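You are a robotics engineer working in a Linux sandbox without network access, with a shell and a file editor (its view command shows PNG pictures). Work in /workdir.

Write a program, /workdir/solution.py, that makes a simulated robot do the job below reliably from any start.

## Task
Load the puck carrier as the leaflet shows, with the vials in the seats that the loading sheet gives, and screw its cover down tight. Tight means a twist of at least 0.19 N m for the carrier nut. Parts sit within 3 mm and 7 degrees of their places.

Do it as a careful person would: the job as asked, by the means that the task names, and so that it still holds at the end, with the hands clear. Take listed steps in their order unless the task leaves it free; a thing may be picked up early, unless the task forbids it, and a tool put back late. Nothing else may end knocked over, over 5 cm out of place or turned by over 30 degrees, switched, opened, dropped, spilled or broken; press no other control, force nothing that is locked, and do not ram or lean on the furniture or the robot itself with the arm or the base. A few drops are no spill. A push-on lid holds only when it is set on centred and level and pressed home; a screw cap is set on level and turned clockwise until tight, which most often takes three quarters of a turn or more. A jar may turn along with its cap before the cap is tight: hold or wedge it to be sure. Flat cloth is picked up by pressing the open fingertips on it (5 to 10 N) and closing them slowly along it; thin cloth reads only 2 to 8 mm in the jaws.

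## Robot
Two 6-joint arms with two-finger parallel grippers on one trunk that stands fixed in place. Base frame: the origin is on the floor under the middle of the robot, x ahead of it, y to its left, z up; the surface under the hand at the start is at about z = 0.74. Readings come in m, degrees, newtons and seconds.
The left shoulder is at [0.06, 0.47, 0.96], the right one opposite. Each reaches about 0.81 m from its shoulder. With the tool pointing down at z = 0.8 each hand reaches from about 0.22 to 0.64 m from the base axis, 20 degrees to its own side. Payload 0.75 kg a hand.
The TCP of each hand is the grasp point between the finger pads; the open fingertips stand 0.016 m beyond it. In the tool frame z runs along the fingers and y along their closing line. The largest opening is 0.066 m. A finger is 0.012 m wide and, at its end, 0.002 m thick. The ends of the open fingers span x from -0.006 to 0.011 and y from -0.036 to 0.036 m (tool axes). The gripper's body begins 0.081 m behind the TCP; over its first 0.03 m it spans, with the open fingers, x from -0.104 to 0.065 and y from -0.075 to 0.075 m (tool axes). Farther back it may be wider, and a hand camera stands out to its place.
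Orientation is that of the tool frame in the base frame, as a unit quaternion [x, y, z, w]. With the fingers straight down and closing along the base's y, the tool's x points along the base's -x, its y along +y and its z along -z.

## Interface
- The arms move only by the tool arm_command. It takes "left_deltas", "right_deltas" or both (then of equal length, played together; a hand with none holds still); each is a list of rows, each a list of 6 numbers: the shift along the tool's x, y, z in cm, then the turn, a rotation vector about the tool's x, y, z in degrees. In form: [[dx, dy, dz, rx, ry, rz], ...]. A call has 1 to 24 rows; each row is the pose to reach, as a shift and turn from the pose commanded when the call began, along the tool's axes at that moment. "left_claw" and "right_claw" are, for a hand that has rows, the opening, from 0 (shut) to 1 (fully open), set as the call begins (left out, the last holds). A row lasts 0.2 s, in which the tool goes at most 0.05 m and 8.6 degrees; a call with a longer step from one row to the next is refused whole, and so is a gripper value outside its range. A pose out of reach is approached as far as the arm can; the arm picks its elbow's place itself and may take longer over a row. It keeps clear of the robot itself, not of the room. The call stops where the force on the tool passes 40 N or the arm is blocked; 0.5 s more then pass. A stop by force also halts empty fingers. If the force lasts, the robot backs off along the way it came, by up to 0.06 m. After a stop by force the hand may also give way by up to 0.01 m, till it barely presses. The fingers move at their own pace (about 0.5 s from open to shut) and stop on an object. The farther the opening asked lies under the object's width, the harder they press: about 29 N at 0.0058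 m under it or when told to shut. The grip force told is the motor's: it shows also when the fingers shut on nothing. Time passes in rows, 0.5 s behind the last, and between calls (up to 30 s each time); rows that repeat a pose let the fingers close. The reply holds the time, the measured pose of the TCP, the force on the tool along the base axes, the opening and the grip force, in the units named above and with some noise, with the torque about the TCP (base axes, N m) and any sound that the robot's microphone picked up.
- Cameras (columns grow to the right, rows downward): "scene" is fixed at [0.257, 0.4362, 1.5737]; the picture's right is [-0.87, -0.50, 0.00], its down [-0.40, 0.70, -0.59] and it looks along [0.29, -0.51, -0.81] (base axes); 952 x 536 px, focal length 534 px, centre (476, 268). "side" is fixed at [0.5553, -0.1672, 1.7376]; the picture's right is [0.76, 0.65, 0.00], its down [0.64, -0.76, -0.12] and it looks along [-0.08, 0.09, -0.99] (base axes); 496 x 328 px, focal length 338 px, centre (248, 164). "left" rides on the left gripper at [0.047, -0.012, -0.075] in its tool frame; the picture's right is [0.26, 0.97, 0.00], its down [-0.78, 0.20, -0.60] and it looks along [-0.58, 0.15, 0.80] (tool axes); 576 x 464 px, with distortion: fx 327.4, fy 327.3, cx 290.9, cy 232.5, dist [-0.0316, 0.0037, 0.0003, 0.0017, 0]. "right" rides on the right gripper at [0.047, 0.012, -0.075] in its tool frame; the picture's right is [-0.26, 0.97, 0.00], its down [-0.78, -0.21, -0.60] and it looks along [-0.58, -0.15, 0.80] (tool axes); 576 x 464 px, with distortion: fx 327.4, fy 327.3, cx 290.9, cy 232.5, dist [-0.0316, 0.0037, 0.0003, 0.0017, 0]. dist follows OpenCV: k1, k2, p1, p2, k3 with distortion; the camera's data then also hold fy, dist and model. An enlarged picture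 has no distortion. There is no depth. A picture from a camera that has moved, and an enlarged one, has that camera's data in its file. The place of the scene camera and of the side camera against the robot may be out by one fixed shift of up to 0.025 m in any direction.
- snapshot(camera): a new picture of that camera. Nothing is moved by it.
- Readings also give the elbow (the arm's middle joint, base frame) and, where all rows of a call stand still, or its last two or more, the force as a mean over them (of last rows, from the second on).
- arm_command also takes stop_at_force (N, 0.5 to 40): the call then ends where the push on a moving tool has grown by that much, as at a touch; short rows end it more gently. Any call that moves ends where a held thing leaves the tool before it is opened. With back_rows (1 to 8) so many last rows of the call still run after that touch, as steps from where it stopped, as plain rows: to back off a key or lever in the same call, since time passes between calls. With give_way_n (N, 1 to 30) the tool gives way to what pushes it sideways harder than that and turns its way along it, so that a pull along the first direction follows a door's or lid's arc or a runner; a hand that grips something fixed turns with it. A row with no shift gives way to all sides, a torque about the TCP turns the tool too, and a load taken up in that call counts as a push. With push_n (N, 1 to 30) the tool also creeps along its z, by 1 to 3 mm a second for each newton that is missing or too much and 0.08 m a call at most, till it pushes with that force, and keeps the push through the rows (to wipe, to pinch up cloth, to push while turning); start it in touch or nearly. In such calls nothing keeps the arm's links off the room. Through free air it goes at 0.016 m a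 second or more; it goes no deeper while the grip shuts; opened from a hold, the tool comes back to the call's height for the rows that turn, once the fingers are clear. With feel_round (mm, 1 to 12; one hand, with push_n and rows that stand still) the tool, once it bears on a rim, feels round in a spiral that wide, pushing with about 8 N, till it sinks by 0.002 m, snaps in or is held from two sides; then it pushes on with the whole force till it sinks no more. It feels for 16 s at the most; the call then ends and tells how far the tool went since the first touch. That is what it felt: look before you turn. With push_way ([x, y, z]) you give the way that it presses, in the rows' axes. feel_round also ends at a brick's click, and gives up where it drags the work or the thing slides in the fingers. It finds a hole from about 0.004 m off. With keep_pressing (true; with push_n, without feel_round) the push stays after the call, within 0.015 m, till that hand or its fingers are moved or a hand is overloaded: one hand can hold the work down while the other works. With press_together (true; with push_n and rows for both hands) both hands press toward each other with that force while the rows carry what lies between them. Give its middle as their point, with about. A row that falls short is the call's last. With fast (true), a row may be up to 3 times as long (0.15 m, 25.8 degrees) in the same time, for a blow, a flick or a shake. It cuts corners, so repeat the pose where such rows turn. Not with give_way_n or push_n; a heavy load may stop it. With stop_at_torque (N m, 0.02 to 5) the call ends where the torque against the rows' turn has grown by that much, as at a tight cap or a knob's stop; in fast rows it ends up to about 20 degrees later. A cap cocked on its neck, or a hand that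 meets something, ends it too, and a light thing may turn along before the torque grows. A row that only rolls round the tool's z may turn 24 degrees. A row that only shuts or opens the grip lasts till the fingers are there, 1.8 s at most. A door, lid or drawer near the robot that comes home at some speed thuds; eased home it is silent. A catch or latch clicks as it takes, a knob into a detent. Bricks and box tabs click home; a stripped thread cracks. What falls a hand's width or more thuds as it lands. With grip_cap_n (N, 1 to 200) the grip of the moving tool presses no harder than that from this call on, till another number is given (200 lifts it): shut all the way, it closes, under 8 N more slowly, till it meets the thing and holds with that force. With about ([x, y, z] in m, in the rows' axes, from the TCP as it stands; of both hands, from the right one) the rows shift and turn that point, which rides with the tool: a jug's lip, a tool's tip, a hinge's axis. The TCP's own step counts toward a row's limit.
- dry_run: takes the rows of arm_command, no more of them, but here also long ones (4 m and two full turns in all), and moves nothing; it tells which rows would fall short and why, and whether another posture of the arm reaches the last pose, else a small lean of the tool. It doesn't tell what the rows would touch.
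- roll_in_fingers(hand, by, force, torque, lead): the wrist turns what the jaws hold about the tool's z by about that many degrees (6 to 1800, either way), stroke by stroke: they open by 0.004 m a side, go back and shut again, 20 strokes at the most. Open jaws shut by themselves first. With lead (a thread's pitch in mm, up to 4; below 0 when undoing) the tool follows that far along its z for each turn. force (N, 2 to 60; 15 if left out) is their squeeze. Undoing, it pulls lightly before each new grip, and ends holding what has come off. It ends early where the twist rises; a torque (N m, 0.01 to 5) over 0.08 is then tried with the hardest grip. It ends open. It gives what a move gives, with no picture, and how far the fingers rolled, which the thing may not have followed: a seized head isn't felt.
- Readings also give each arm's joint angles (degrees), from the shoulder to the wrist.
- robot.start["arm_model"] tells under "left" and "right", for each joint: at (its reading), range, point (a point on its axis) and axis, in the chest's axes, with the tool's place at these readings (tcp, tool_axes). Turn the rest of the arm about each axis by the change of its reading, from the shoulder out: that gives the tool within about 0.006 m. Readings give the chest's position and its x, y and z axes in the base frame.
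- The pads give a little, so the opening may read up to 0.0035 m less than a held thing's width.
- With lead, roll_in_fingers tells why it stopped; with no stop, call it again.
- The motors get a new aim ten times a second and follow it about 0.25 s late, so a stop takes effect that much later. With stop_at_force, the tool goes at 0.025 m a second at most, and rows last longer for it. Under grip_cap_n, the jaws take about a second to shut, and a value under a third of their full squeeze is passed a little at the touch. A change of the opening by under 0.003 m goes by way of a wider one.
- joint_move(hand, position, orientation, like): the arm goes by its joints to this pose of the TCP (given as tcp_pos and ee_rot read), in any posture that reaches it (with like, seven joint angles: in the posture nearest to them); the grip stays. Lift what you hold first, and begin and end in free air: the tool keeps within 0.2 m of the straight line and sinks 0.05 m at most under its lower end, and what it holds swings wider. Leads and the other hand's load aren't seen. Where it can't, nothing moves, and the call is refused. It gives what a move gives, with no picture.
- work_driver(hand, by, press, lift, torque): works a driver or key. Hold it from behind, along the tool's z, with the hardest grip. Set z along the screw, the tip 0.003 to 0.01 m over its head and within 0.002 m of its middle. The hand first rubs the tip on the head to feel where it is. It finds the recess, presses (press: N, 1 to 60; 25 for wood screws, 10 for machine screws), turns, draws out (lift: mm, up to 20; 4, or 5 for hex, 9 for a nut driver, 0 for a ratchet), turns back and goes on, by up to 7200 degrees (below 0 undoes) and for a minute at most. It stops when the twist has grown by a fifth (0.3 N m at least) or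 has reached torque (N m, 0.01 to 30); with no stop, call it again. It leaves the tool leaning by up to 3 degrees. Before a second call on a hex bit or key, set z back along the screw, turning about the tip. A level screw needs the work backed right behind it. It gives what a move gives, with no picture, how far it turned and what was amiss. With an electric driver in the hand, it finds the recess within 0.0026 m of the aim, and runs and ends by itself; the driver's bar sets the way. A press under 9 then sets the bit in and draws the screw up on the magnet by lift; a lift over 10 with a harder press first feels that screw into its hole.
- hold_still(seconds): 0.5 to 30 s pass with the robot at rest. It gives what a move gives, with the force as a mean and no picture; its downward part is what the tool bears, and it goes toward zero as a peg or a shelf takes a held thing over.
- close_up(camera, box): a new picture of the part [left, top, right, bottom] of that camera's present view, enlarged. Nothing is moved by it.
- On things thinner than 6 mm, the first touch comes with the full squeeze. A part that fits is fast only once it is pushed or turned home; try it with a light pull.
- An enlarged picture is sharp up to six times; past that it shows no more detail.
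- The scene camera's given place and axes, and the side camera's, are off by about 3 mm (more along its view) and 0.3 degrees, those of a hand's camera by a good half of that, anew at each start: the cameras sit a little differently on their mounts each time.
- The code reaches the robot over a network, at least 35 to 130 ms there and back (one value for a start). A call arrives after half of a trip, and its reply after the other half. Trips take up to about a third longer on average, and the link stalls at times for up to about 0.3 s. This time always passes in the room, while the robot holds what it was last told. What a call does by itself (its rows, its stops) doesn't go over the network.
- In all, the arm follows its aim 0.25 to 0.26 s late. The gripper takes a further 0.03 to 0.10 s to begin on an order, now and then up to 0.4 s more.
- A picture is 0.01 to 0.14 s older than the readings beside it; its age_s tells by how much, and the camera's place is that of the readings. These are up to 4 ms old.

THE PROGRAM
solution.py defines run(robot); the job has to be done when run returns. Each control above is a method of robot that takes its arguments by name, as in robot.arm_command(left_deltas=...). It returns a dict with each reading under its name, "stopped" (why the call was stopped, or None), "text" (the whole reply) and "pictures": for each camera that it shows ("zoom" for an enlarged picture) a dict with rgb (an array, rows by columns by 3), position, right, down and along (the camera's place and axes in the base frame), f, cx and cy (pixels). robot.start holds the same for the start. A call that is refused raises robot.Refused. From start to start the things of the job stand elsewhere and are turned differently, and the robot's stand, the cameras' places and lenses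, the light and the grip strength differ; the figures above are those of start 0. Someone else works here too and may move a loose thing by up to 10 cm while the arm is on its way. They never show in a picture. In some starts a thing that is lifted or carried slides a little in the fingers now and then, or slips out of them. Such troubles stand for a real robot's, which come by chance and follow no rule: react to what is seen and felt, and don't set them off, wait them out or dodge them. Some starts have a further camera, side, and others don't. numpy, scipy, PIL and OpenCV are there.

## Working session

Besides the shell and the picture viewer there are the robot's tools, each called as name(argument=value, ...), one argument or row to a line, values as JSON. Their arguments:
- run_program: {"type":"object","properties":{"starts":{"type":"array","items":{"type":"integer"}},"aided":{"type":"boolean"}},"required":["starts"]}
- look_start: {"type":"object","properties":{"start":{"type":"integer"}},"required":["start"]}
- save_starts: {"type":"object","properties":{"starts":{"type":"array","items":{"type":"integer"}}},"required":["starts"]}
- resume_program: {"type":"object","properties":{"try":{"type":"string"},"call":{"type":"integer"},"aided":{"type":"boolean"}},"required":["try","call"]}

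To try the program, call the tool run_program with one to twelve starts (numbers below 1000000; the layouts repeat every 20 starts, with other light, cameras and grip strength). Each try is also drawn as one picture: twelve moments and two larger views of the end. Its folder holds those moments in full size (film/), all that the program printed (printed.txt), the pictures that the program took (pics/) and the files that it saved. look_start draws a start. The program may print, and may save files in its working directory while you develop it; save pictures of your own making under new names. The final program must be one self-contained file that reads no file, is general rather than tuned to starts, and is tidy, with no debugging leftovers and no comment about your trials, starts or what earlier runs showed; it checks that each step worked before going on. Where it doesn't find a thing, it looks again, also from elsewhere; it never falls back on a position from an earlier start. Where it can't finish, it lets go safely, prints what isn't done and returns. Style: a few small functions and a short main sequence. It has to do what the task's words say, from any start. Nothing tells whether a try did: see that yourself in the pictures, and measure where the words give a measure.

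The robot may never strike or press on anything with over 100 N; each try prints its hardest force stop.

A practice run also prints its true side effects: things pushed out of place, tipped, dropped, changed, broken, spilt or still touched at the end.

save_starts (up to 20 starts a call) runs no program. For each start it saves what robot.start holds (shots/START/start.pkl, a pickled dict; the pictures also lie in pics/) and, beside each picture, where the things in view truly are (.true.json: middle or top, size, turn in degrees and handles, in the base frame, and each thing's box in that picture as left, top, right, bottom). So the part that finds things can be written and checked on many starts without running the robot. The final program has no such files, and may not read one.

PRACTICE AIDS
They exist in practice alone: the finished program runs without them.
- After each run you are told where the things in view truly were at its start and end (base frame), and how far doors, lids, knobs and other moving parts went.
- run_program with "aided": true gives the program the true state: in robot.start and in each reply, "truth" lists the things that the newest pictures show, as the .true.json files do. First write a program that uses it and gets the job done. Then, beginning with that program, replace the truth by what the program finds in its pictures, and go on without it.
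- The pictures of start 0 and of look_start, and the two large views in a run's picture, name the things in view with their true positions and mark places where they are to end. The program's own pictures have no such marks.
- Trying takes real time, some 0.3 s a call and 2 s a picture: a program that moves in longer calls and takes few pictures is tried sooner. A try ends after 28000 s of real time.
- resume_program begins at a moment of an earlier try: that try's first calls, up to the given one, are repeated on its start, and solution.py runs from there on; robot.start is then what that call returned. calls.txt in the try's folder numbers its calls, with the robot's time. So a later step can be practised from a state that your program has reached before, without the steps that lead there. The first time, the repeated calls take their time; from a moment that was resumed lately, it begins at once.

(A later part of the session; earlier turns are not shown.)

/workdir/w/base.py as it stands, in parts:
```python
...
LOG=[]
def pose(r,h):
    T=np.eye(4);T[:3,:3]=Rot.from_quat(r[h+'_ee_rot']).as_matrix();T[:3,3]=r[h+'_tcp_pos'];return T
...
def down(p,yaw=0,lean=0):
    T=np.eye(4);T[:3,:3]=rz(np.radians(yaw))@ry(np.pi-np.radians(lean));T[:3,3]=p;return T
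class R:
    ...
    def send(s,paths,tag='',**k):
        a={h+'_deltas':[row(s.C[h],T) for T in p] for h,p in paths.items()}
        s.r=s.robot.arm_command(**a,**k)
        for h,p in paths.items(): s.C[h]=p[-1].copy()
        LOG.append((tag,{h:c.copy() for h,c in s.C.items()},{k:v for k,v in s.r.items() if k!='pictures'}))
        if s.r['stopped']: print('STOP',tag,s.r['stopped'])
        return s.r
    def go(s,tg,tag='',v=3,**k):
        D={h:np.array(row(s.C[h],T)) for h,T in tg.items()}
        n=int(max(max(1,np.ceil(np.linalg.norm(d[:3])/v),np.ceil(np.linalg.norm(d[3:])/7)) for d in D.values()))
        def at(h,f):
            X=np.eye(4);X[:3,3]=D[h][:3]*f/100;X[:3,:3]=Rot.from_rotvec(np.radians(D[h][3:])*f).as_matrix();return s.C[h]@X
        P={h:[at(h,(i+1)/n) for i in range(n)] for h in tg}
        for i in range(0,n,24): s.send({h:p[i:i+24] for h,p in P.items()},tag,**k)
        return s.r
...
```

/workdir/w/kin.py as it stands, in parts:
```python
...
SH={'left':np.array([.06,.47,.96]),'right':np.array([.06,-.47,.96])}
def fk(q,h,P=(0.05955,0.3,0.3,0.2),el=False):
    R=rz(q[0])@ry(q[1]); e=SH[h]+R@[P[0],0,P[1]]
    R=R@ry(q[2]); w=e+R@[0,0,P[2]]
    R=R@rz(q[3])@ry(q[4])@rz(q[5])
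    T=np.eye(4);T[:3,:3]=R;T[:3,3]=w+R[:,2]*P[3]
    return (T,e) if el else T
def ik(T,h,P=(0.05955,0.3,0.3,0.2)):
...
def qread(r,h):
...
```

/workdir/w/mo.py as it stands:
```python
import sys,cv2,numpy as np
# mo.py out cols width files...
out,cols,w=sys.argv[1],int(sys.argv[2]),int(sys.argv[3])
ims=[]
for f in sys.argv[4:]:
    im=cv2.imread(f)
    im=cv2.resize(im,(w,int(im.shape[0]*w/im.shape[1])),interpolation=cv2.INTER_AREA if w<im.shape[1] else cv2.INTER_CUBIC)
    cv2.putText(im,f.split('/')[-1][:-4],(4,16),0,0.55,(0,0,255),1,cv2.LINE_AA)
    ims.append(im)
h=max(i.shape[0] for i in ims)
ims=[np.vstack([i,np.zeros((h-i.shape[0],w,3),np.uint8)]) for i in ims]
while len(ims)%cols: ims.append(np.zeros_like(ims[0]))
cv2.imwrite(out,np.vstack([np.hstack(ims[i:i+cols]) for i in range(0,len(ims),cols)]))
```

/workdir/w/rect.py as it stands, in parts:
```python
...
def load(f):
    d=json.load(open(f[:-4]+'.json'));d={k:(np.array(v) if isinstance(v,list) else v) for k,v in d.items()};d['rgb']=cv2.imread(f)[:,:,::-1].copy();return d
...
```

View /workdir/w/a.png

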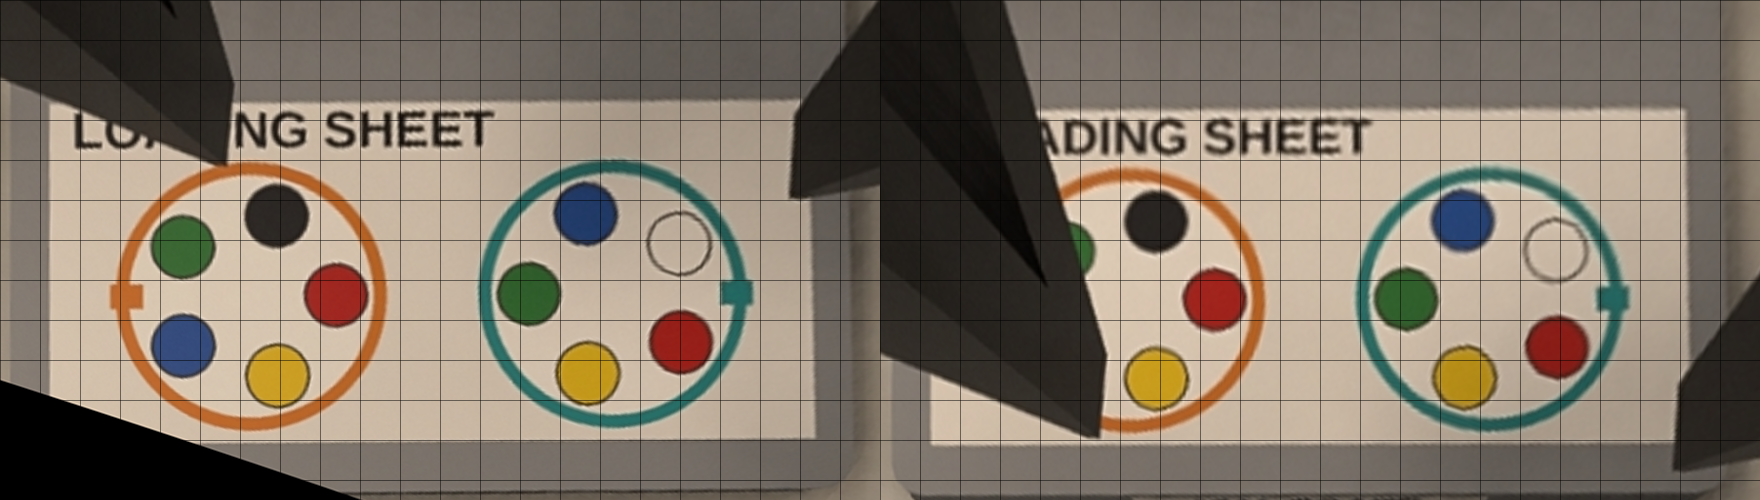

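```bash
cd /workdir; cat > w/exp.py <<'E'
def shot(b,h,zoom=None):
    r=b.robot.snapshot(camera=h) if zoom is None else b.robot.close_up(camera=h,box=zoom)
    LOG.append(('pic',h,list(r['pictures'].values())[0],{k:v for k,v in b.r.items() if k!='pictures'}))
def main(robot):
    b=R(robot); st=int(os.getcwd().split('start')[-1])
    if st==1:
        for op,yaw in ((1,0),(1,-90),(.5,-90),(.5,0),(.18,0),(0,0)):
            b.go({'right':down([0.36,-0.16,0.90],90,50),'left':down([0.38,0.08,0.84],yaw,0)})
            b.send({h:[b.C[h]]*3 for h in SH},left_claw=op,right_claw=op)
            shot(b,'left');shot(b,'right');shot(b,'right',[100,60,476,364])
        return
    b.go({'right':down([0.36,-0.02,0.80],55,20),'left':down([0.36,0.19,0.81],-90,15)})
    T0={h:b.C[h].copy() for h in SH}
    for i in range(6):
        b.r=robot.hold_still(seconds=.5);LOG.append(('hold',dict(b.C),b.r))
    for i in range(6): b.send({h:[b.C[h]] for h in SH},'zero')
    rng=np.random.default_rng(0)
    A=np.radians([.3,.78,.35,.15,.2,.2])
    cen={h:np.zeros(6) for h in SH}
    for s in (1,-1,1,-1):
        for m in (.5,1):
            b.send({h:[fk(ik(T0[h],h)+s*m*np.radians([1,2,-1.5,1,1,1]),h)] for h in SH},'cal')
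        for h in SH: cen[h]+=(ik(b.C[h],h)-qread(b.r,h))/4
    for name,seq in [('a',[1,1,0]),('b',[1]),('c',[1,1,1,0]),('d',[1.3,0]),('e',[.7,1,1,1,1])]:
        for i in range(8):
            d=rng.normal(0,.0015,3);d[2]=-.002*(i%4)
            for it in range(3):
                P={}
                for h in SH:
                    T=T0[h].copy();T[:3,3]+=d;qt=ik(T,h);e=qt-qread(b.r,h)
                    P[h]=[fk(qt+cen[h]+A*a*np.clip(e/np.radians(.05),-1,1),h) for a in seq]
                b.send(P,name+str(it));LOG[-1][2]['goal']={h:T0[h][:3,3]+d for h in SH}
E
cat w/kin.py w/base.py w/exp.py > solution.py
```

```text
(no output)
```

run_program(
  starts=[1,4,5],
)

```text
start 1: the program ran to its end; ended at 23 s after 30 calls; force stops 0; side effects: none; picture: runs/006_start1/film.png
truly, at the start (base frame, m): puck carrier middle [0.538, -0.048, 0.779], turned -91.0 degrees; orange vial puck middle [0.475, 0.179, 0.763], turned 92.0 degrees; teal vial puck middle [0.459, 0.298, 0.763], turned -76.0 degrees; red sample vial middle [0.596, -0.269, 0.763], turned 91.0 degrees; yellow sample vial middle [0.545, -0.194, 0.763], turned 91.0 degrees; blue sample vial middle [0.548, -0.346, 0.763], turned 91.0 degrees; green sample vial middle [0.595, -0.193, 0.763], turned 91.0 degrees; black sample vial middle [0.546, -0.27, 0.763], turned 91.0 degrees; green sample vial middle [0.547, -0.308, 0.763], turned 91.0 degrees; blue sample vial middle [0.598, -0.345, 0.763], turned 91.0 degrees; red sample vial middle [0.546, -0.232, 0.763], turned 91.0 degrees; yellow sample vial middle [0.597, -0.307, 0.763], turned 91.0 degrees; carrier cover middle [0.594, 0.255, 0.763], turned -82.0 degrees; carrier nut middle [0.521, 0.246, 0.76], turned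 98.0 degrees; vial board middle [0.511, -0.271, 0.746], turned -89.0 degrees; puck board middle [0.526, 0.246, 0.75], turned -82.0 degrees
truly, at the end (base frame, m): puck carrier middle [0.538, -0.048, 0.779], turned -91.0 degrees; orange vial puck middle [0.475, 0.179, 0.763], turned 92.0 degrees; teal vial puck middle [0.459, 0.298, 0.763], turned -76.0 degrees; red sample vial middle [0.596, -0.269, 0.763], turned 91.0 degrees; yellow sample vial middle [0.597, -0.307, 0.763], turned 91.0 degrees; carrier cover middle [0.594, 0.255, 0.763], turned -82.0 degrees; carrier nut middle [0.521, 0.246, 0.76], turned 98.0 degrees; vial board middle [0.511, -0.271, 0.746], turned -89.0 degrees; puck board middle [0.526, 0.246, 0.75], turned -82.0 degrees; carrier leaflet middle [0.801, -0.084, 0.873], turned -86.0 degrees

start 4: the program ran to its end; ended at 175 s after 141 calls; force stops 0; side effects: none; picture: runs/006_start4/film.png
truly, at the start (base frame, m): puck carrier middle [0.524, -0.047, 0.779], turned -95.0 degrees; orange vial puck middle [0.473, 0.163, 0.763], turned 80.0 degrees; teal vial puck middle [0.483, 0.283, 0.763], turned -88.0 degrees; red sample vial middle [0.607, -0.27, 0.763], turned 89.0 degrees; yellow sample vial middle [0.558, -0.194, 0.763], turned 89.0 degrees; blue sample vial middle [0.557, -0.346, 0.763], turned 89.0 degrees; green sample vial middle [0.608, -0.194, 0.763], turned 89.0 degrees; black sample vial middle [0.557, -0.27, 0.763], turned 89.0 degrees; green sample vial middle [0.557, -0.308, 0.763], turned 89.0 degrees; blue sample vial middle [0.607, -0.346, 0.763], turned 89.0 degrees; red sample vial middle [0.558, -0.232, 0.763], turned 89.0 degrees; yellow sample vial middle [0.607,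 -0.308, 0.763], turned 89.0 degrees; carrier cover middle [0.605, 0.213, 0.763], turned -94.0 degrees; carrier nut middle [0.533, 0.219, 0.76], turned 86.0 degrees; vial board middle [0.522, -0.269, 0.746], turned -91.0 degrees; purple sample vial middle [0.608, -0.232, 0.763], turned 89.0 degrees
truly, at the end (base frame, m): puck carrier middle [0.524, -0.047, 0.779], turned -95.0 degrees; orange vial puck middle [0.473, 0.163, 0.763], turned 80.0 degrees; teal vial puck middle [0.483, 0.283, 0.763], turned -88.0 degrees; red sample vial middle [0.607, -0.27, 0.763], turned 89.0 degrees; yellow sample vial middle [0.558, -0.194, 0.763], turned 89.0 degrees; blue sample vial middle [0.557, -0.346, 0.763], turned 89.0 degrees; green sample vial middle [0.608, -0.194, 0.763], turned 89.0 degrees; black sample vial middle [0.557, -0.27, 0.763], turned 89.0 degrees; green sample vial middle [0.557, -0.308, 0.763], turned 89.0 degrees; blue sample vial middle [0.607, -0.346, 0.763], turned 89.0 degrees; red sample vial middle [0.558, -0.232, 0.763], turned 89.0 degrees; yellow sample vial middle [0.607, -0.308, 0.763], turned 89.0 degrees; carrier cover middle [0.605, 0.213, 0.763], turned -94.0 degrees; carrier nut middle [0.533, 0.219, 0.76], turned 86.0 degrees; puck board middle [0.538, 0.218, 0.75], turned -94.0 degrees; vial board middle [0.522, -0.269, 0.746], turned -91.0 degrees

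start 5: the program ran to its end; ended at 170 s after 141 calls; force stops 0; side effects: none; picture: runs/006_start5/film.png
truly, at the start (base frame, m): puck carrier middle [0.528, -0.019, 0.779], turned -88.0 degrees; orange vial puck middle [0.478, 0.156, 0.763], turned 79.0 degrees; teal vial puck middle [0.488, 0.276, 0.763], turned -89.0 degrees; red sample vial middle [0.588, -0.274, 0.763], turned 81.0 degrees; yellow sample vial middle [0.55, -0.191, 0.763], turned 81.0 degrees; blue sample vial middle [0.527, -0.341, 0.763], turned 81.0 degrees; green sample vial middle [0.6, -0.199, 0.763], turned 81.0 degrees; black sample vial middle [0.539, -0.266, 0.763], turned 81.0 degrees; green sample vial middle [0.533, -0.304, 0.763], turned 81.0 degrees; blue sample vial middle [0.576, -0.349, 0.763], turned 81.0 degrees; red sample vial middle [0.544, -0.229, 0.763], turned 81.0 degrees; yellow sample vial middle [0.582, -0.311, 0.763], turned 81.0 degrees; carrier cover middle [0.611, 0.205, 0.763], turned -95.0 degrees; carrier nut middle [0.538, 0.211, 0.76], turned 85.0 degrees; puck board middle [0.543, 0.211, 0.75], turned -95.0 degrees; vial board middle [0.504, -0.261, 0.746], turned -99.0 degrees
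truly, at the end (base frame, m): puck carrier middle [0.528, -0.019, 0.779], turned -88.0 degrees; orange vial puck middle [0.478, 0.156, 0.763], turned 79.0 degrees; teal vial puck middle [0.488, 0.276, 0.763], turned -89.0 degrees; red sample vial middle [0.588, -0.274, 0.763], turned 81.0 degrees; yellow sample vial middle [0.55, -0.191, 0.763], turned 81.0 degrees; blue sample vial middle [0.527, -0.341, 0.763], turned 81.0 degrees; green sample vial middle [0.6, -0.199, 0.763], turned 81.0 degrees; black sample vial middle [0.539, -0.266, 0.763], turned 81.0 degrees; green sample vial middle [0.533, -0.304, 0.763], turned 81.0 degrees; blue sample vial middle [0.576, -0.349, 0.763], turned 81.0 degrees; red sample vial middle [0.544, -0.229, 0.763], turned 81.0 degrees; yellow sample vial middle [0.582, -0.311, 0.763], turned 81.0 degrees; carrier cover middle [0.611, 0.205, 0.763], turned -95.0 degrees; carrier nut middle [0.538, 0.211, 0.76], turned 85.0 degrees; puck board middle [0.543, 0.211, 0.75], turned -95.0 degrees; vial board middle [0.504, -0.261, 0.746], turned -99.0 degrees
```

```bash
cd /workdir; python3 -c "
import sys,pickle,glob;sys.path.insert(0,'w')
from kin import *
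np.set_printoptions(precision=2,suppress=True,linewidth=200)
D={}
for f in sorted(glob.glob('runs/006*[45]/log.pkl')):
  L=[l for l in pickle.load(open(f,'rb')) if l[0]!='pic']
  for h in SH:
    P=np.array([r[h+'_tcp_pos'] for t,C,r in L if t in('hold','zero')])*1e3;print((P-P[0]).T)
    for t,C,r in L:
        if 'goal' in r: D.setdefault(t,[]).append((r[h+'_tcp_pos']-r['goal'][h])*1e3)
for t,v in D.items(): v=np.array(v);print(t,np.sqrt((v**2).mean(0)),(v.reshape(4,-1,3).std(1)).mean(0))
"; python3 w/mo.py w/b.png 3 576 $(ls runs/006_start1/pics/*zoom.png | head -3) $(ls runs/006_start1/pics/0*left.png | sed -n '2p;4p;6p')
```

```text
[[ 0.  -0.1 -0.1 -0.2 -0.2 -0.1 -0.2 -0.2 -0.2 -0.2 -0.3 -0.3]
 [ 0.   0.1  0.2  0.3  0.4  0.2  0.3  0.3  0.4  0.5  0.5  0.6]
 [ 0.  -0.1 -0.2 -0.4 -0.5 -0.4 -0.5 -0.6 -0.6 -0.7 -0.8 -0.8]]
[[0.  0.1 0.2 0.1 0.2 0.2 0.3 0.2 0.2 0.3 0.3 0.3]
 [0.  0.3 0.5 0.5 0.7 0.9 1.  1.2 1.3 1.4 1.5 1.6]
 [0.  0.1 0.2 0.1 0.1 0.2 0.2 0.4 0.4 0.5 0.5 0.5]]
[[ 0.  -0.1 -0.2 -0.4 -0.5 -0.6 -0.7 -0.8 -0.8 -0.9 -0.9 -1. ]
 [ 0.   0.1  0.3  0.5  0.6  0.8  0.9  0.9  1.   1.1  1.2  1.2]
 [ 0.  -0.2 -0.4 -0.4 -0.5 -0.7 -0.8 -0.9 -1.3 -1.4 -1.5 -1.6]]
[[ 0.   0.   0.   0.1  0.1  0.1  0.1  0.1  0.1  0.1 -0.2 -0.2]
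 [ 0.   0.2  0.4  0.5  0.8  0.9  1.   1.1  1.2  1.3  1.5  1.5]
 [ 0.   0.   0.   0.1  0.2  0.2  0.2  0.2  0.2  0.2  0.3  0.3]]
a0 [1.33 0.73 0.99] [1.09 0.63 0.73]
a1 [0.63 0.9  0.58] [0.57 0.71 0.49]
a2 [0.74 0.69 0.73] [0.71 0.6  0.63]
b0 [0.95 0.91 1.24] [0.85 0.85 1.13]
b1 [0.84 0.63 1.11] [0.81 0.56 1.06]
b2 [0.82 0.71 0.81] [0.72 0.67 0.75]
c0 [0.9  0.75 1.18] [0.85 0.69 1.06]
c1 [0.76 0.83 0.92] [0.69 0.74 0.83]
c2 [0.78 0.73 0.88] [0.58 0.6  0.8 ]
d0 [1.12 1.09 1.2 ] [1.04 0.96 1.07]
d1 [0.79 0.96 0.8 ] [0.69 0.84 0.64]
d2 [0.87 0.83 0.62] [0.67 0.69 0.54]
e0 [0.77 0.8  1.37] [0.71 0.67 1.25]
e1 [0.93 0.93 1.07] [0.87 0.66 0.95]
e2 [0.64 0.66 0.9 ] [0.57 0.58 0.81]
```

View /workdir/w/b.png

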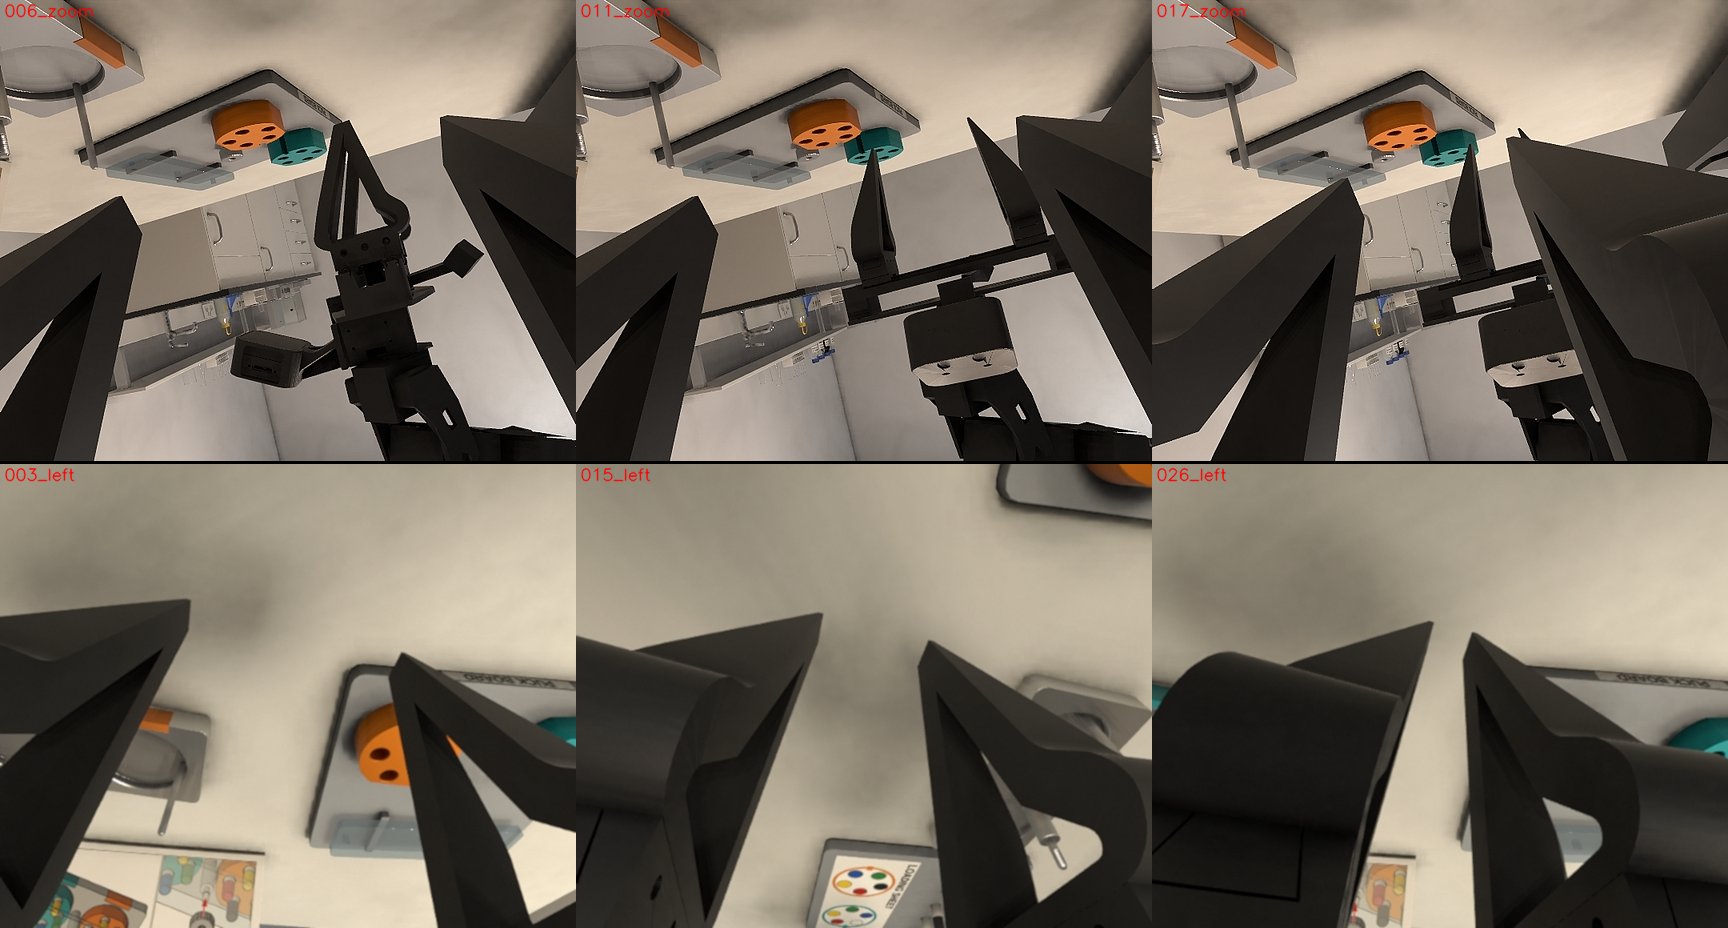

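```bash
cd /workdir; python3 -c "
import sys,pickle,glob;sys.path.insert(0,'w')
from kin import *
np.set_printoptions(precision=2,suppress=True,linewidth=220)
L=[l for l in pickle.load(open('runs/005_start0/log.pkl','rb')) if l[0]=='step']
h='right'
Q=np.array([np.delete(r[h+'_joint angles'],2) for t,C,r in L]);print(np.round(np.diff(Q,axis=0)[10:60].T*10).astype(int))
E=np.degrees([ik(C[h],h)-qread(r,h) for t,C,r in L])[32:48]
D={}
for f in sorted(glob.glob('runs/006*[45]/log.pkl')):
  L=[l for l in pickle.load(open(f,'rb')) if l[0]!='pic']
  for h in SH:
    T0=L[0][1][h]
    for i,(t,C,r) in enumerate(L):
        if 'goal' in r:
            T=T0.copy();T[:3,3]=r['goal'][h];qt=ik(T,h)
            D.setdefault(t,[]).append(np.degrees([qread(L[i-1][2],h)-qt,qread(r,h)-qt]))
for t,v in D.items():
    v=np.array(v);print(t,v[:,1].reshape(4,-1,6).std(1).mean(0),(v[:,1]*np.sign(v[:,0])).mean(0))
v=np.concatenate([np.array(D[t])[:,1].reshape(4,-1,6) for t in D],1);v=(v-v.mean(1,keepdims=True)).reshape(-1,6);print(np.corrcoef(v.T))
for l in pickle.load(open('runs/006_start1/log.pkl','rb')):
    if l[0]=='pic' and l[1]=='left': print(l[3]['left_gripper_width'],l[3]['left_gripper_force'],l[3]['right_gripper_width'],l[3]['right_gripper_force'])
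"
```

```text
[[ 2  1  1  1  3  0  0  0  0 -1  0 -1  0 -1 -3  0 -1 -2  0 -1 -1 -2  0 -1 -2  0 -1 -2  0 -1 -1  0 -3  0 -2 -1  0  0  0  0  0  0  0  0  1  0  1  3  0  1]
 [ 1  1  1  1  0  1  0  0  0  0  0  0  0  0  0  0  0  0 -1  0  0  0 -3 -1 -1  0 -2 -1 -1 -1 -1 -1 -2 -1  0 -1  0  0  0  0  0  0 -1  0  0  0  0  0  0  0]
 [ 0  0  0  1  2  0  0  0 -2 -1  0  0 -2 -2  0  0  0  0 -1 -3  0 -4  0  0  0  0 -1  0 -3  0 -1 -1  0 -1 -1 -1  0 -1  0  0  0  0  0  4  0  1  2  1  0  0]
 [-2  3  2 -1  0  3 -2  0 -3  2 -3 -1 -3  0  1 -3  0  0 -4  1  0 -1 -4  0  1 -3  0 -1 -2  2 -4  0  2 -5  1 -4  1  0  0  0  3  1  2  1  1  2  0 -2  4  0]
 [ 5  3 -2  2 -2  1  1  2  0 -2 -4  0 -1  1 -4  1 -6  2 -1  1 -4  3 -8  2 -1  0 -5  1  1  1 -3  1 -6  0  0 -3  1  0  2 -2  4 -1  0 -1  0  4 -2  4  2 -2]
 [ 5 -2 -1  4  2 -1 -2  0  0 -3  0  0 -1  0 -5  0  0  0 -1 -3 -2  0  1  0 -4 -1  0  0  0 -5  0  0 -5  3 -5  1 -1  0  1  2  0  0  0  1  1  1  2  6 -2  0]]
a0 [0.1  0.1  0.11 0.17 0.14 0.17] [ 0.   -0.03  0.06  0.1  -0.04 -0.03]
a1 [0.07 0.07 0.12 0.13 0.19 0.15] [0.01 0.01 0.02 0.11 0.06 0.06]
a2 [0.05 0.07 0.09 0.16 0.15 0.18] [ 0.03  0.01  0.05  0.08 -0.02  0.05]
b0 [0.09 0.13 0.17 0.2  0.19 0.26] [ 0.   -0.07  0.06 -0.01 -0.05 -0.07]
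b1 [0.07 0.13 0.12 0.15 0.19 0.17] [ 0.02 -0.04 -0.   -0.   -0.09  0.02]
b2 [0.06 0.1  0.08 0.17 0.2  0.18] [ 0.02 -0.03  0.04 -0.02 -0.13  0.02]
c0 [0.11 0.13 0.12 0.18 0.17 0.18] [-0.01 -0.09  0.02  0.03 -0.    0.01]
c1 [0.06 0.1  0.11 0.17 0.15 0.17] [-0.01 -0.03  0.03  0.04  0.02 -0.01]
c2 [0.06 0.1  0.08 0.14 0.16 0.15] [-0.01 -0.03  0.04  0.01  0.02  0.02]
d0 [0.09 0.15 0.2  0.15 0.22 0.17] [ 0.04  0.1   0.12  0.02 -0.02  0.01]
d1 [0.05 0.07 0.15 0.14 0.14 0.18] [0.03 0.06 0.1  0.07 0.08 0.03]
d2 [0.04 0.07 0.12 0.12 0.19 0.15] [ 0.03  0.06  0.09  0.08 -0.01  0.11]
e0 [0.07 0.13 0.19 0.24 0.25 0.23] [-0.03 -0.11 -0.02 -0.1  -0.17 -0.1 ]
e1 [0.06 0.09 0.15 0.19 0.18 0.19] [ 0.01  0.01  0.05 -0.02 -0.09 -0.02]
e2 [0.04 0.11 0.08 0.15 0.2  0.17] [ 0.01 -0.04  0.04  0.02 -0.13  0.04]
[[ 1.   -0.04  0.03 -0.27 -0.03  0.35]
 [-0.04  1.   -0.29 -0.04  0.08  0.06]
 [ 0.03 -0.29  1.   -0.09 -0.3   0.1 ]
 [-0.27 -0.04 -0.09  1.    0.11 -0.75]
 [-0.03  0.08 -0.3   0.11  1.   -0.07]
 [ 0.35  0.06  0.1  -0.75 -0.07  1.  ]]
0.0658 0.1 0.0661 0.0
0.0658 0.1 0.0661 0.0
0.033 0.1 0.0331 0.0
0.033 0.1 0.0331 0.1
0.0122 0.0 0.0119 0.0
0.0 18.3 0.0002 18.2
```

```bash
cd /workdir; cat > w/exp.py <<'E'
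def shot(b,h,zoom=None):
    r=b.robot.snapshot(camera=h) if zoom is None else b.robot.close_up(camera=h,box=zoom)
    LOG.append(('pic',h,list(r['pictures'].values())[0],{k:v for k,v in b.r.items() if k!='pictures'}))
def main(robot):
    np.set_printoptions(precision=2,suppress=True,linewidth=220)
    b=R(robot); st=int(os.getcwd().split('start')[-1])
    A=np.radians([.3,.78,.35,.15,.2,.2]);cen=np.radians([0,-.5,.1,0,-.2,0])
    def fine(h,T,n=2,**k):
        for i in range(n):
            qt=ik(T,h);e=qt-qread(b.r,h)
            b.send({h:[fk(qt+cen+A*a*np.clip(e/np.radians(.05),-1,1),h) for a in (1,1,0)]},**k)
    def say(t,h): print(t,(pose(b.r,h)[:3,3]-b.C[h][:3,3])*1e3,b.r[h+'_tcp_pos'],b.r[h+'_wrist_force'],b.r[h+'_gripper_width'],b.r[h+'_gripper_force'],b.r['clock'],b.r['stopped'])
    if st==4:
        b.go({'right':down([0.36,-0.02,0.80],55,20),'left':down([0.36,0.19,0.81],-90,15)})
        for name,seq in [('0',[0]),('.01',[.01]),('.1',[.1]),('.3',[.3]),('1',[1]),('2,0',[2,0]),('2,.01',[2,2.01]),('ramp',np.arange(1,11)*.1)]:
            Q=[]
            for i in range(9):
                P={}
                for h in SH:
                    P[h]=[]
                    for a in seq:
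                        T=b.C[h].copy();T[2,3]+=a*1e-3*(-1)**i;P[h].append(T)
                b.send(P);Q.append([qread(b.r,h) for h in SH])
            print(name,np.degrees(np.diff(Q,axis=0)).std(0).mean(0)/1.41)
        return
    h='right'
    b.go({h:down([0.575,-0.192,0.83],25,20),'left':down([0.42,0.12,0.84],-90,35)},right_claw=.5)
    b.go({h:down([0.577,-0.193,0.79],28,20)});fine(h,down([0.577,-0.193,0.783],28,20));shot(b,h)
    b.send({h:[b.C[h]]},right_claw=0);say('shut',h);shot(b,h)
    for z in(.787,.791,.796): fine(h,down([0.577,-0.193,z],28,20),1)
    b.go({h:down([0.575,-0.192,0.86],28,20)});shot(b,h)
    b.go({h:down([0.42,-0.10,0.86],55,20)});b.go({h:down([0.42,-0.04,0.80],55,20)});shot(b,h);shot(b,h,[160,60,360,220]);shot(b,'left');shot(b,'left',[190,100,390,260])
    b.go({h:down([0.42,-0.04,0.76],55,20)},v=.3,stop_at_force=5);say('touch',h);print(b.r['text'])
    b.C[h]=pose(b.r,h);b.send({h:[b.C[h]]*3});say('after',h)
    b.go({h:down([0.42,-0.04,0.86],55,20)});fine(h,down([0.42,-0.04,0.86],55,20));say('up',h)
    T=down([0.33,-0.3,0.86],30,20)
    b.r=robot.joint_move(hand=h,position=T[:3,3].tolist(),orientation=Rot.from_matrix(T[:3,:3]).as_quat().tolist());b.C[h]=T;say('jm',h)
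    fine(h,T);say('fine',h)
    b.go({h:down([0.33,-0.3,0.785],30,20),'left':down([0.36,0.25,0.9],-60,0)});b.send({h:[b.C[h]]},right_claw=.8)
    b.go({h:down([0.33,-0.3,0.88],30,20)})
    b.go({h:down([0.48,-0.09,0.88],42,30)});b.go({h:down([0.543,-0.037,0.85],42,30)});shot(b,h)
    b.go({h:down([0.543,-0.037,0.795],42,30)});fine(h,down([0.543,-0.037,0.787],42,30));shot(b,h)
    b.send({h:[b.C[h]]},right_claw=0);say('shut',h);shot(b,h)
    for f in np.arange(1,7)/6:
        b.go({h:down([0.543-.18*f,-0.037+.04*f,0.787],42,30)},v=.8);say('drag',h)
    shot(b,h);fine(h,b.C[h].copy());say('rest',h)
    b.go({h:down([0.363,0.003,0.82],42,30)},v=.5);say('lift',h);shot(b,h);shot(b,'scene')
    b.go({h:down([0.363,0.003,0.787],42,30)},v=.5);say('down',h)
    b.send({h:[b.C[h]]},right_claw=.8);b.go({h:down([0.363,0.003,0.88],42,30)});shot(b,h)
E
cat w/kin.py w/base.py w/exp.py > solution.py
```

```text
(no output)
```

run_program(
  starts=[0,4],
)

```text
start 0: the program ran to its end; ended at 60 s after 54 calls; force stops 0; side effects: none; picture: runs/007_start0/film.png
truly, at the start (base frame, m): puck carrier middle [0.541, -0.036, 0.779], turned -94.0 degrees; orange vial puck middle [0.48, 0.158, 0.763], turned 89.0 degrees; teal vial puck middle [0.468, 0.277, 0.763], turned -79.0 degrees; red sample vial middle [0.627, -0.267, 0.763], turned 91.0 degrees; yellow sample vial middle [0.575, -0.192, 0.763], turned 91.0 degrees; blue sample vial middle [0.579, -0.344, 0.763], turned 91.0 degrees; green sample vial middle [0.625, -0.191, 0.763], turned 91.0 degrees; black sample vial middle [0.577, -0.268, 0.763], turned 91.0 degrees; green sample vial middle [0.578, -0.306, 0.763], turned 91.0 degrees; blue sample vial middle [0.629, -0.343, 0.763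], turned 91.0 degrees; red sample vial middle [0.576, -0.23, 0.763], turned 91.0 degrees; yellow sample vial middle [0.628, -0.305, 0.763], turned 91.0 degrees; carrier cover middle [0.601, 0.23, 0.763], turned -85.0 degrees; carrier nut middle [0.529, 0.223, 0.76], turned 95.0 degrees; vial board middle [0.542, -0.269, 0.746], turned -89.0 degrees; purple sample vial middle [0.626, -0.229, 0.763], turned 91.0 degrees
truly, at the end (base frame, m): puck carrier middle [0.368, -0.005, 0.779], turned -99.0 degrees; orange vial puck middle [0.48, 0.158, 0.763], turned 89.0 degrees; teal vial puck middle [0.468, 0.277, 0.763], turned -79.0 degrees; red sample vial middle [0.626, -0.264, 0.763], turned 92.0 degrees; yellow sample vial middle [0.324, -0.296, 0.76], turned 96.0 degrees; blue sample vial middle [0.579, -0.342, 0.763], turned 92.0 degrees; green sample vial middle [0.623, -0.189, 0.763], turned 91.0 degrees; black sample vial middle [0.576, -0.266, 0.763], turned 92.0 degrees; green sample vial middle [0.577, -0.304, 0.763], turned 92.0 degrees; blue sample vial middle [0.629, -0.34, 0.763], turned 93.0 degrees; red sample vial middle [0.575, -0.228, 0.763], turned 92.0 degrees; yellow sample vial middle [0.627, -0.302, 0.763], turned 92.0 degrees; carrier cover middle [0.601, 0.23, 0.763], turned -85.0 degrees; carrier nut middle [0.529, 0.223, 0.76], turned 95.0 degrees; puck board middle [0.534, 0.223, 0.75], turned -85.0 degrees; vial board middle [0.541, -0.267, 0.746], turned -88.0 degrees
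 as far along as the tool got
touch [ 3.9 -0.4 19.1] [0.4239, -0.0404, 0.7791] [2.7, 1.3, 2.2] 0.0105 29.0 19.7 stopped in row 12 (right hand): the force on the tool changed by as much as was asked; the commanded pose now lies on the row's line, as far along as the tool got
clock: 19.7
left_tcp_pos: [0.4175, 0.1186, 0.8414]
left_ee_rot: [0.673, 0.674, -0.216, 0.214]
left_wrist_force: [-0.9, 0.8, 0.3]
left_moment: [-0.03, -0.05, 0.02]
left_gripper_width: 0.0659
left_gripper_force: 0.0
left_joint angles: [33.4, 28.8, 0.0, 100.5, 48.3, 40.5, -91.7]
left_elbow: [0.2239, 0.3623, 1.193]
right_tcp_pos: [0.4239, -0.0404, 0.7791]
right_ee_rot: [-0.454, 0.873, 0.08, 0.158]
right_wrist_force: [2.7, 1.3, 2.2]
right_moment: [0.0, 0.02, 0.01]
right_gripper_width: 0.0105
right_gripper_force: 29.0
right_joint angles: [49.1, 43.0, 0.0, 82.1, 3.1, 34.7, -8.1]
right_elbow: [0.2233, -0.2827, 1.1404]
right joints allow a turn about the tool's z of: [180.0, -160.0]
chest position: [-0.0001, -0.0, 0.9601]
chest axes: [[1.0, 0.0, 0.0], [0.0, 1.0, 0.0], [0.0, 0.0, 1.0]]
stopped in row 12 (right hand): the force on the tool changed by as much as was asked; the commanded pose now lies on the row's line, as far along as the tool got
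after [-0.3 -0.2  0. ] [0.4236, -0.0406, 0.7791] [2.5, 1.6, 2.2] 0.0105 29.2 20.9 None
up [-4.45 -1.42 -3.94] [0.4162, -0.0407, 0.8606] [-0.2, -1.0, -1.1] 0.0105 28.9 24.6 None
jm [-3.8  0.5 -6.5] [0.3262, -0.2995, 0.8535] [2.0, 1.1, -0.7] 0.0105 28.9 26.6 None
fine [-1.87 -0.86 -2.34] [0.3288, -0.3004, 0.8602] [0.6, 0.7, 0.2] 0.0105 28.9 29.1 None
shut [ -1.87  -6.84 -16.27] [0.5423, -0.0428, 0.7761] [0.2, 0.0, 0.5] 0.0138 28.9 42.1 None
drag [ 17.9  -18.47 -11.  ] [0.5309, -0.0488, 0.776] [11.4, 4.7, 0.5] 0.0138 28.9 43.8 None
drag [ 30.3  -29.83 -11.2 ] [0.5133, -0.0535, 0.7758] [15.0, 2.4, 0.5] 0.0136 29.5 45.2 None
drag [ 39.4 -37.2 -11.3] [0.4924, -0.0542, 0.7757] [13.8, -0.1, -0.2] 0.0135 29.1 46.6 None
drag [ 38.4  -35.97 -11.6 ] [0.4614, -0.0463, 0.7754] [13.3, -1.6, -0.7] 0.0135 28.4 48.1 None
drag [ 35.5  -31.33 -11.8 ] [0.4285, -0.035, 0.7752] [11.2, -3.8, 1.4] 0.0135 28.9 49.5 None
drag [ 37.6 -30.3 -11.9] [0.4006, -0.0273, 0.7751] [10.1, -3.8, 1.4] 0.0135 28.9 50.9 None
rest [ 27.92 -29.38 -16.51] [0.3914, -0.025, 0.7751] [5.9, -4.3, 1.3] 0.0135 29.1 53.4 None
lift [  8.7 -28.5 -43.4] [0.3717, -0.0255, 0.7766] [5.9, 0.0, -12.5] 0.0138 28.9 55.3 None
down [  3.8 -18.2 -10.9] [0.3668, -0.0152, 0.7761] [-7.0, -15.2, 10.3] 0.0136 28.7 57.5 None

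start 4: the program ran to its end; ended at 85 s after 73 calls; force stops 0; side effects: none; picture: runs/007_start4/film.png
truly, at the start (base frame, m): puck carrier middle [0.524, -0.047, 0.779], turned -95.0 degrees; orange vial puck middle [0.473, 0.163, 0.763], turned 80.0 degrees; teal vial puck middle [0.483, 0.283, 0.763], turned -88.0 degrees; red sample vial middle [0.607, -0.27, 0.763], turned 89.0 degrees; yellow sample vial middle [0.558, -0.194, 0.763], turned 89.0 degrees; blue sample vial middle [0.557, -0.346, 0.763], turned 89.0 degrees; green sample vial middle [0.608, -0.194, 0.763], turned 89.0 degrees; black sample vial middle [0.557, -0.27, 0.763], turned 89.0 degrees; green sample vial middle [0.557, -0.308, 0.763], turned 89.0 degrees; blue sample vial middle [0.607, -0.346, 0.763], turned 89.0 degrees; red sample vial middle [0.558, -0.232, 0.763], turned 89.0 degrees; yellow sample vial middle [0.607, -0.308, 0.763], turned 89.0 degrees; carrier cover middle [0.605, 0.213, 0.763], turned -94.0 degrees; carrier nut middle [0.533, 0.219, 0.76], turned 86.0 degrees; vial board middle [0.522, -0.269, 0.746], turned -91.0 degrees; purple sample vial middle [0.608, -0.232, 0.763], turned 89.0 degrees
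truly, at the end (base frame, m): puck carrier middle [0.524, -0.047, 0.779], turned -95.0 degrees; orange vial puck middle [0.473, 0.163, 0.763], turned 80.0 degrees; teal vial puck middle [0.483, 0.283, 0.763], turned -88.0 degrees; red sample vial middle [0.607, -0.27, 0.763], turned 89.0 degrees; yellow sample vial middle [0.558, -0.194, 0.763], turned 89.0 degrees; blue sample vial middle [0.557, -0.346, 0.763], turned 89.0 degrees; green sample vial middle [0.608, -0.194, 0.763], turned 89.0 degrees; black sample vial middle [0.557, -0.27, 0.763], turned 89.0 degrees; green sample vial middle [0.557, -0.308, 0.763], turned 89.0 degrees; blue sample vial middle [0.607, -0.346, 0.763], turned 89.0 degrees; red sample vial middle [0.558, -0.232, 0.763], turned 89.0 degrees; yellow sample vial middle [0.607, -0.308, 0.763], turned 89.0 degrees; carrier cover middle [0.605, 0.213, 0.763], turned -94.0 degrees; carrier nut middle [0.533, 0.219, 0.76], turned 86.0 degrees; puck board middle [0.538, 0.218, 0.75], turned -94.0 degrees; vial board middle [0.522, -0.269, 0.746], turned -91.0 degrees
0 [0.   0.01 0.01 0.01 0.01 0.  ]
.01 [0.   0.01 0.01 0.01 0.01 0.01]
.1 [0.   0.01 0.01 0.   0.03 0.01]
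.3 [0.   0.   0.   0.01 0.03 0.01]
1 [0.   0.01 0.01 0.01 0.02 0.02]
2,0 [0.01 0.01 0.01 0.01 0.09 0.01]
2,.01 [0.01 0.01 0.01 0.01 0.07 0.03]
ramp [0.   0.01 0.01 0.02 0.01 0.02]
```

```bash
cd /workdir; cat runs/007*/printed.txt | grep -v '^left\|^chest'; python3 w/mo.py w/b.png 4 480 $(ls runs/007_start0/pics/*.png | tail -n +5)
```

```text
shut [-2.1  -2.35 -5.19] [0.5763, -0.1946, 0.7826] [-2.2, -0.3, 0.1] 0.0105 28.6 8.0 None
STOP  stopped in row 12 (right hand): the force on the tool changed by as much as was asked; the commanded pose now lies on the row's line, as far along as the tool got
touch [ 3.9 -0.4 19.1] [0.4239, -0.0404, 0.7791] [2.7, 1.3, 2.2] 0.0105 29.0 19.7 stopped in row 12 (right hand): the force on the tool changed by as much as was asked; the commanded pose now lies on the row's line, as far along as the tool got
clock: 19.7
right_tcp_pos: [0.4239, -0.0404, 0.7791]
right_ee_rot: [-0.454, 0.873, 0.08, 0.158]
right_wrist_force: [2.7, 1.3, 2.2]
right_moment: [0.0, 0.02, 0.01]
right_gripper_width: 0.0105
right_gripper_force: 29.0
right_joint angles: [49.1, 43.0, 0.0, 82.1, 3.1, 34.7, -8.1]
right_elbow: [0.2233, -0.2827, 1.1404]
right joints allow a turn about the tool's z of: [180.0, -160.0]
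stopped in row 12 (right hand): the force on the tool changed by as much as was asked; the commanded pose now lies on the row's line, as far along as the tool got
after [-0.3 -0.2  0. ] [0.4236, -0.0406, 0.7791] [2.5, 1.6, 2.2] 0.0105 29.2 20.9 None
up [-4.45 -1.42 -3.94] [0.4162, -0.0407, 0.8606] [-0.2, -1.0, -1.1] 0.0105 28.9 24.6 None
jm [-3.8  0.5 -6.5] [0.3262, -0.2995, 0.8535] [2.0, 1.1, -0.7] 0.0105 28.9 26.6 None
fine [-1.87 -0.86 -2.34] [0.3288, -0.3004, 0.8602] [0.6, 0.7, 0.2] 0.0105 28.9 29.1 None
shut [ -1.87  -6.84 -16.27] [0.5423, -0.0428, 0.7761] [0.2, 0.0, 0.5] 0.0138 28.9 42.1 None
drag [ 17.9  -18.47 -11.  ] [0.5309, -0.0488, 0.776] [11.4, 4.7, 0.5] 0.0138 28.9 43.8 None
drag [ 30.3  -29.83 -11.2 ] [0.5133, -0.0535, 0.7758] [15.0, 2.4, 0.5] 0.0136 29.5 45.2 None
drag [ 39.4 -37.2 -11.3] [0.4924, -0.0542, 0.7757] [13.8, -0.1, -0.2] 0.0135 29.1 46.6 None
drag [ 38.4  -35.97 -11.6 ] [0.4614, -0.0463, 0.7754] [13.3, -1.6, -0.7] 0.0135 28.4 48.1 None
drag [ 35.5  -31.33 -11.8 ] [0.4285, -0.035, 0.7752] [11.2, -3.8, 1.4] 0.0135 28.9 49.5 None
drag [ 37.6 -30.3 -11.9] [0.4006, -0.0273, 0.7751] [10.1, -3.8, 1.4] 0.0135 28.9 50.9 None
rest [ 27.92 -29.38 -16.51] [0.3914, -0.025, 0.7751] [5.9, -4.3, 1.3] 0.0135 29.1 53.4 None
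lift [  8.7 -28.5 -43.4] [0.3717, -0.0255, 0.7766] [5.9, 0.0, -12.5] 0.0138 28.9 55.3 None
down [  3.8 -18.2 -10.9] [0.3668, -0.0152, 0.7761] [-7.0, -15.2, 10.3] 0.0136 28.7 57.5 None
0 [0.   0.01 0.01 0.01 0.01 0.  ]
.01 [0.   0.01 0.01 0.01 0.01 0.01]
.1 [0.   0.01 0.01 0.   0.03 0.01]
.3 [0.   0.   0.   0.01 0.03 0.01]
1 [0.   0.01 0.01 0.01 0.02 0.02]
2,0 [0.01 0.01 0.01 0.01 0.09 0.01]
2,.01 [0.01 0.01 0.01 0.01 0.07 0.03]
ramp [0.   0.01 0.01 0.02 0.01 0.02]
```

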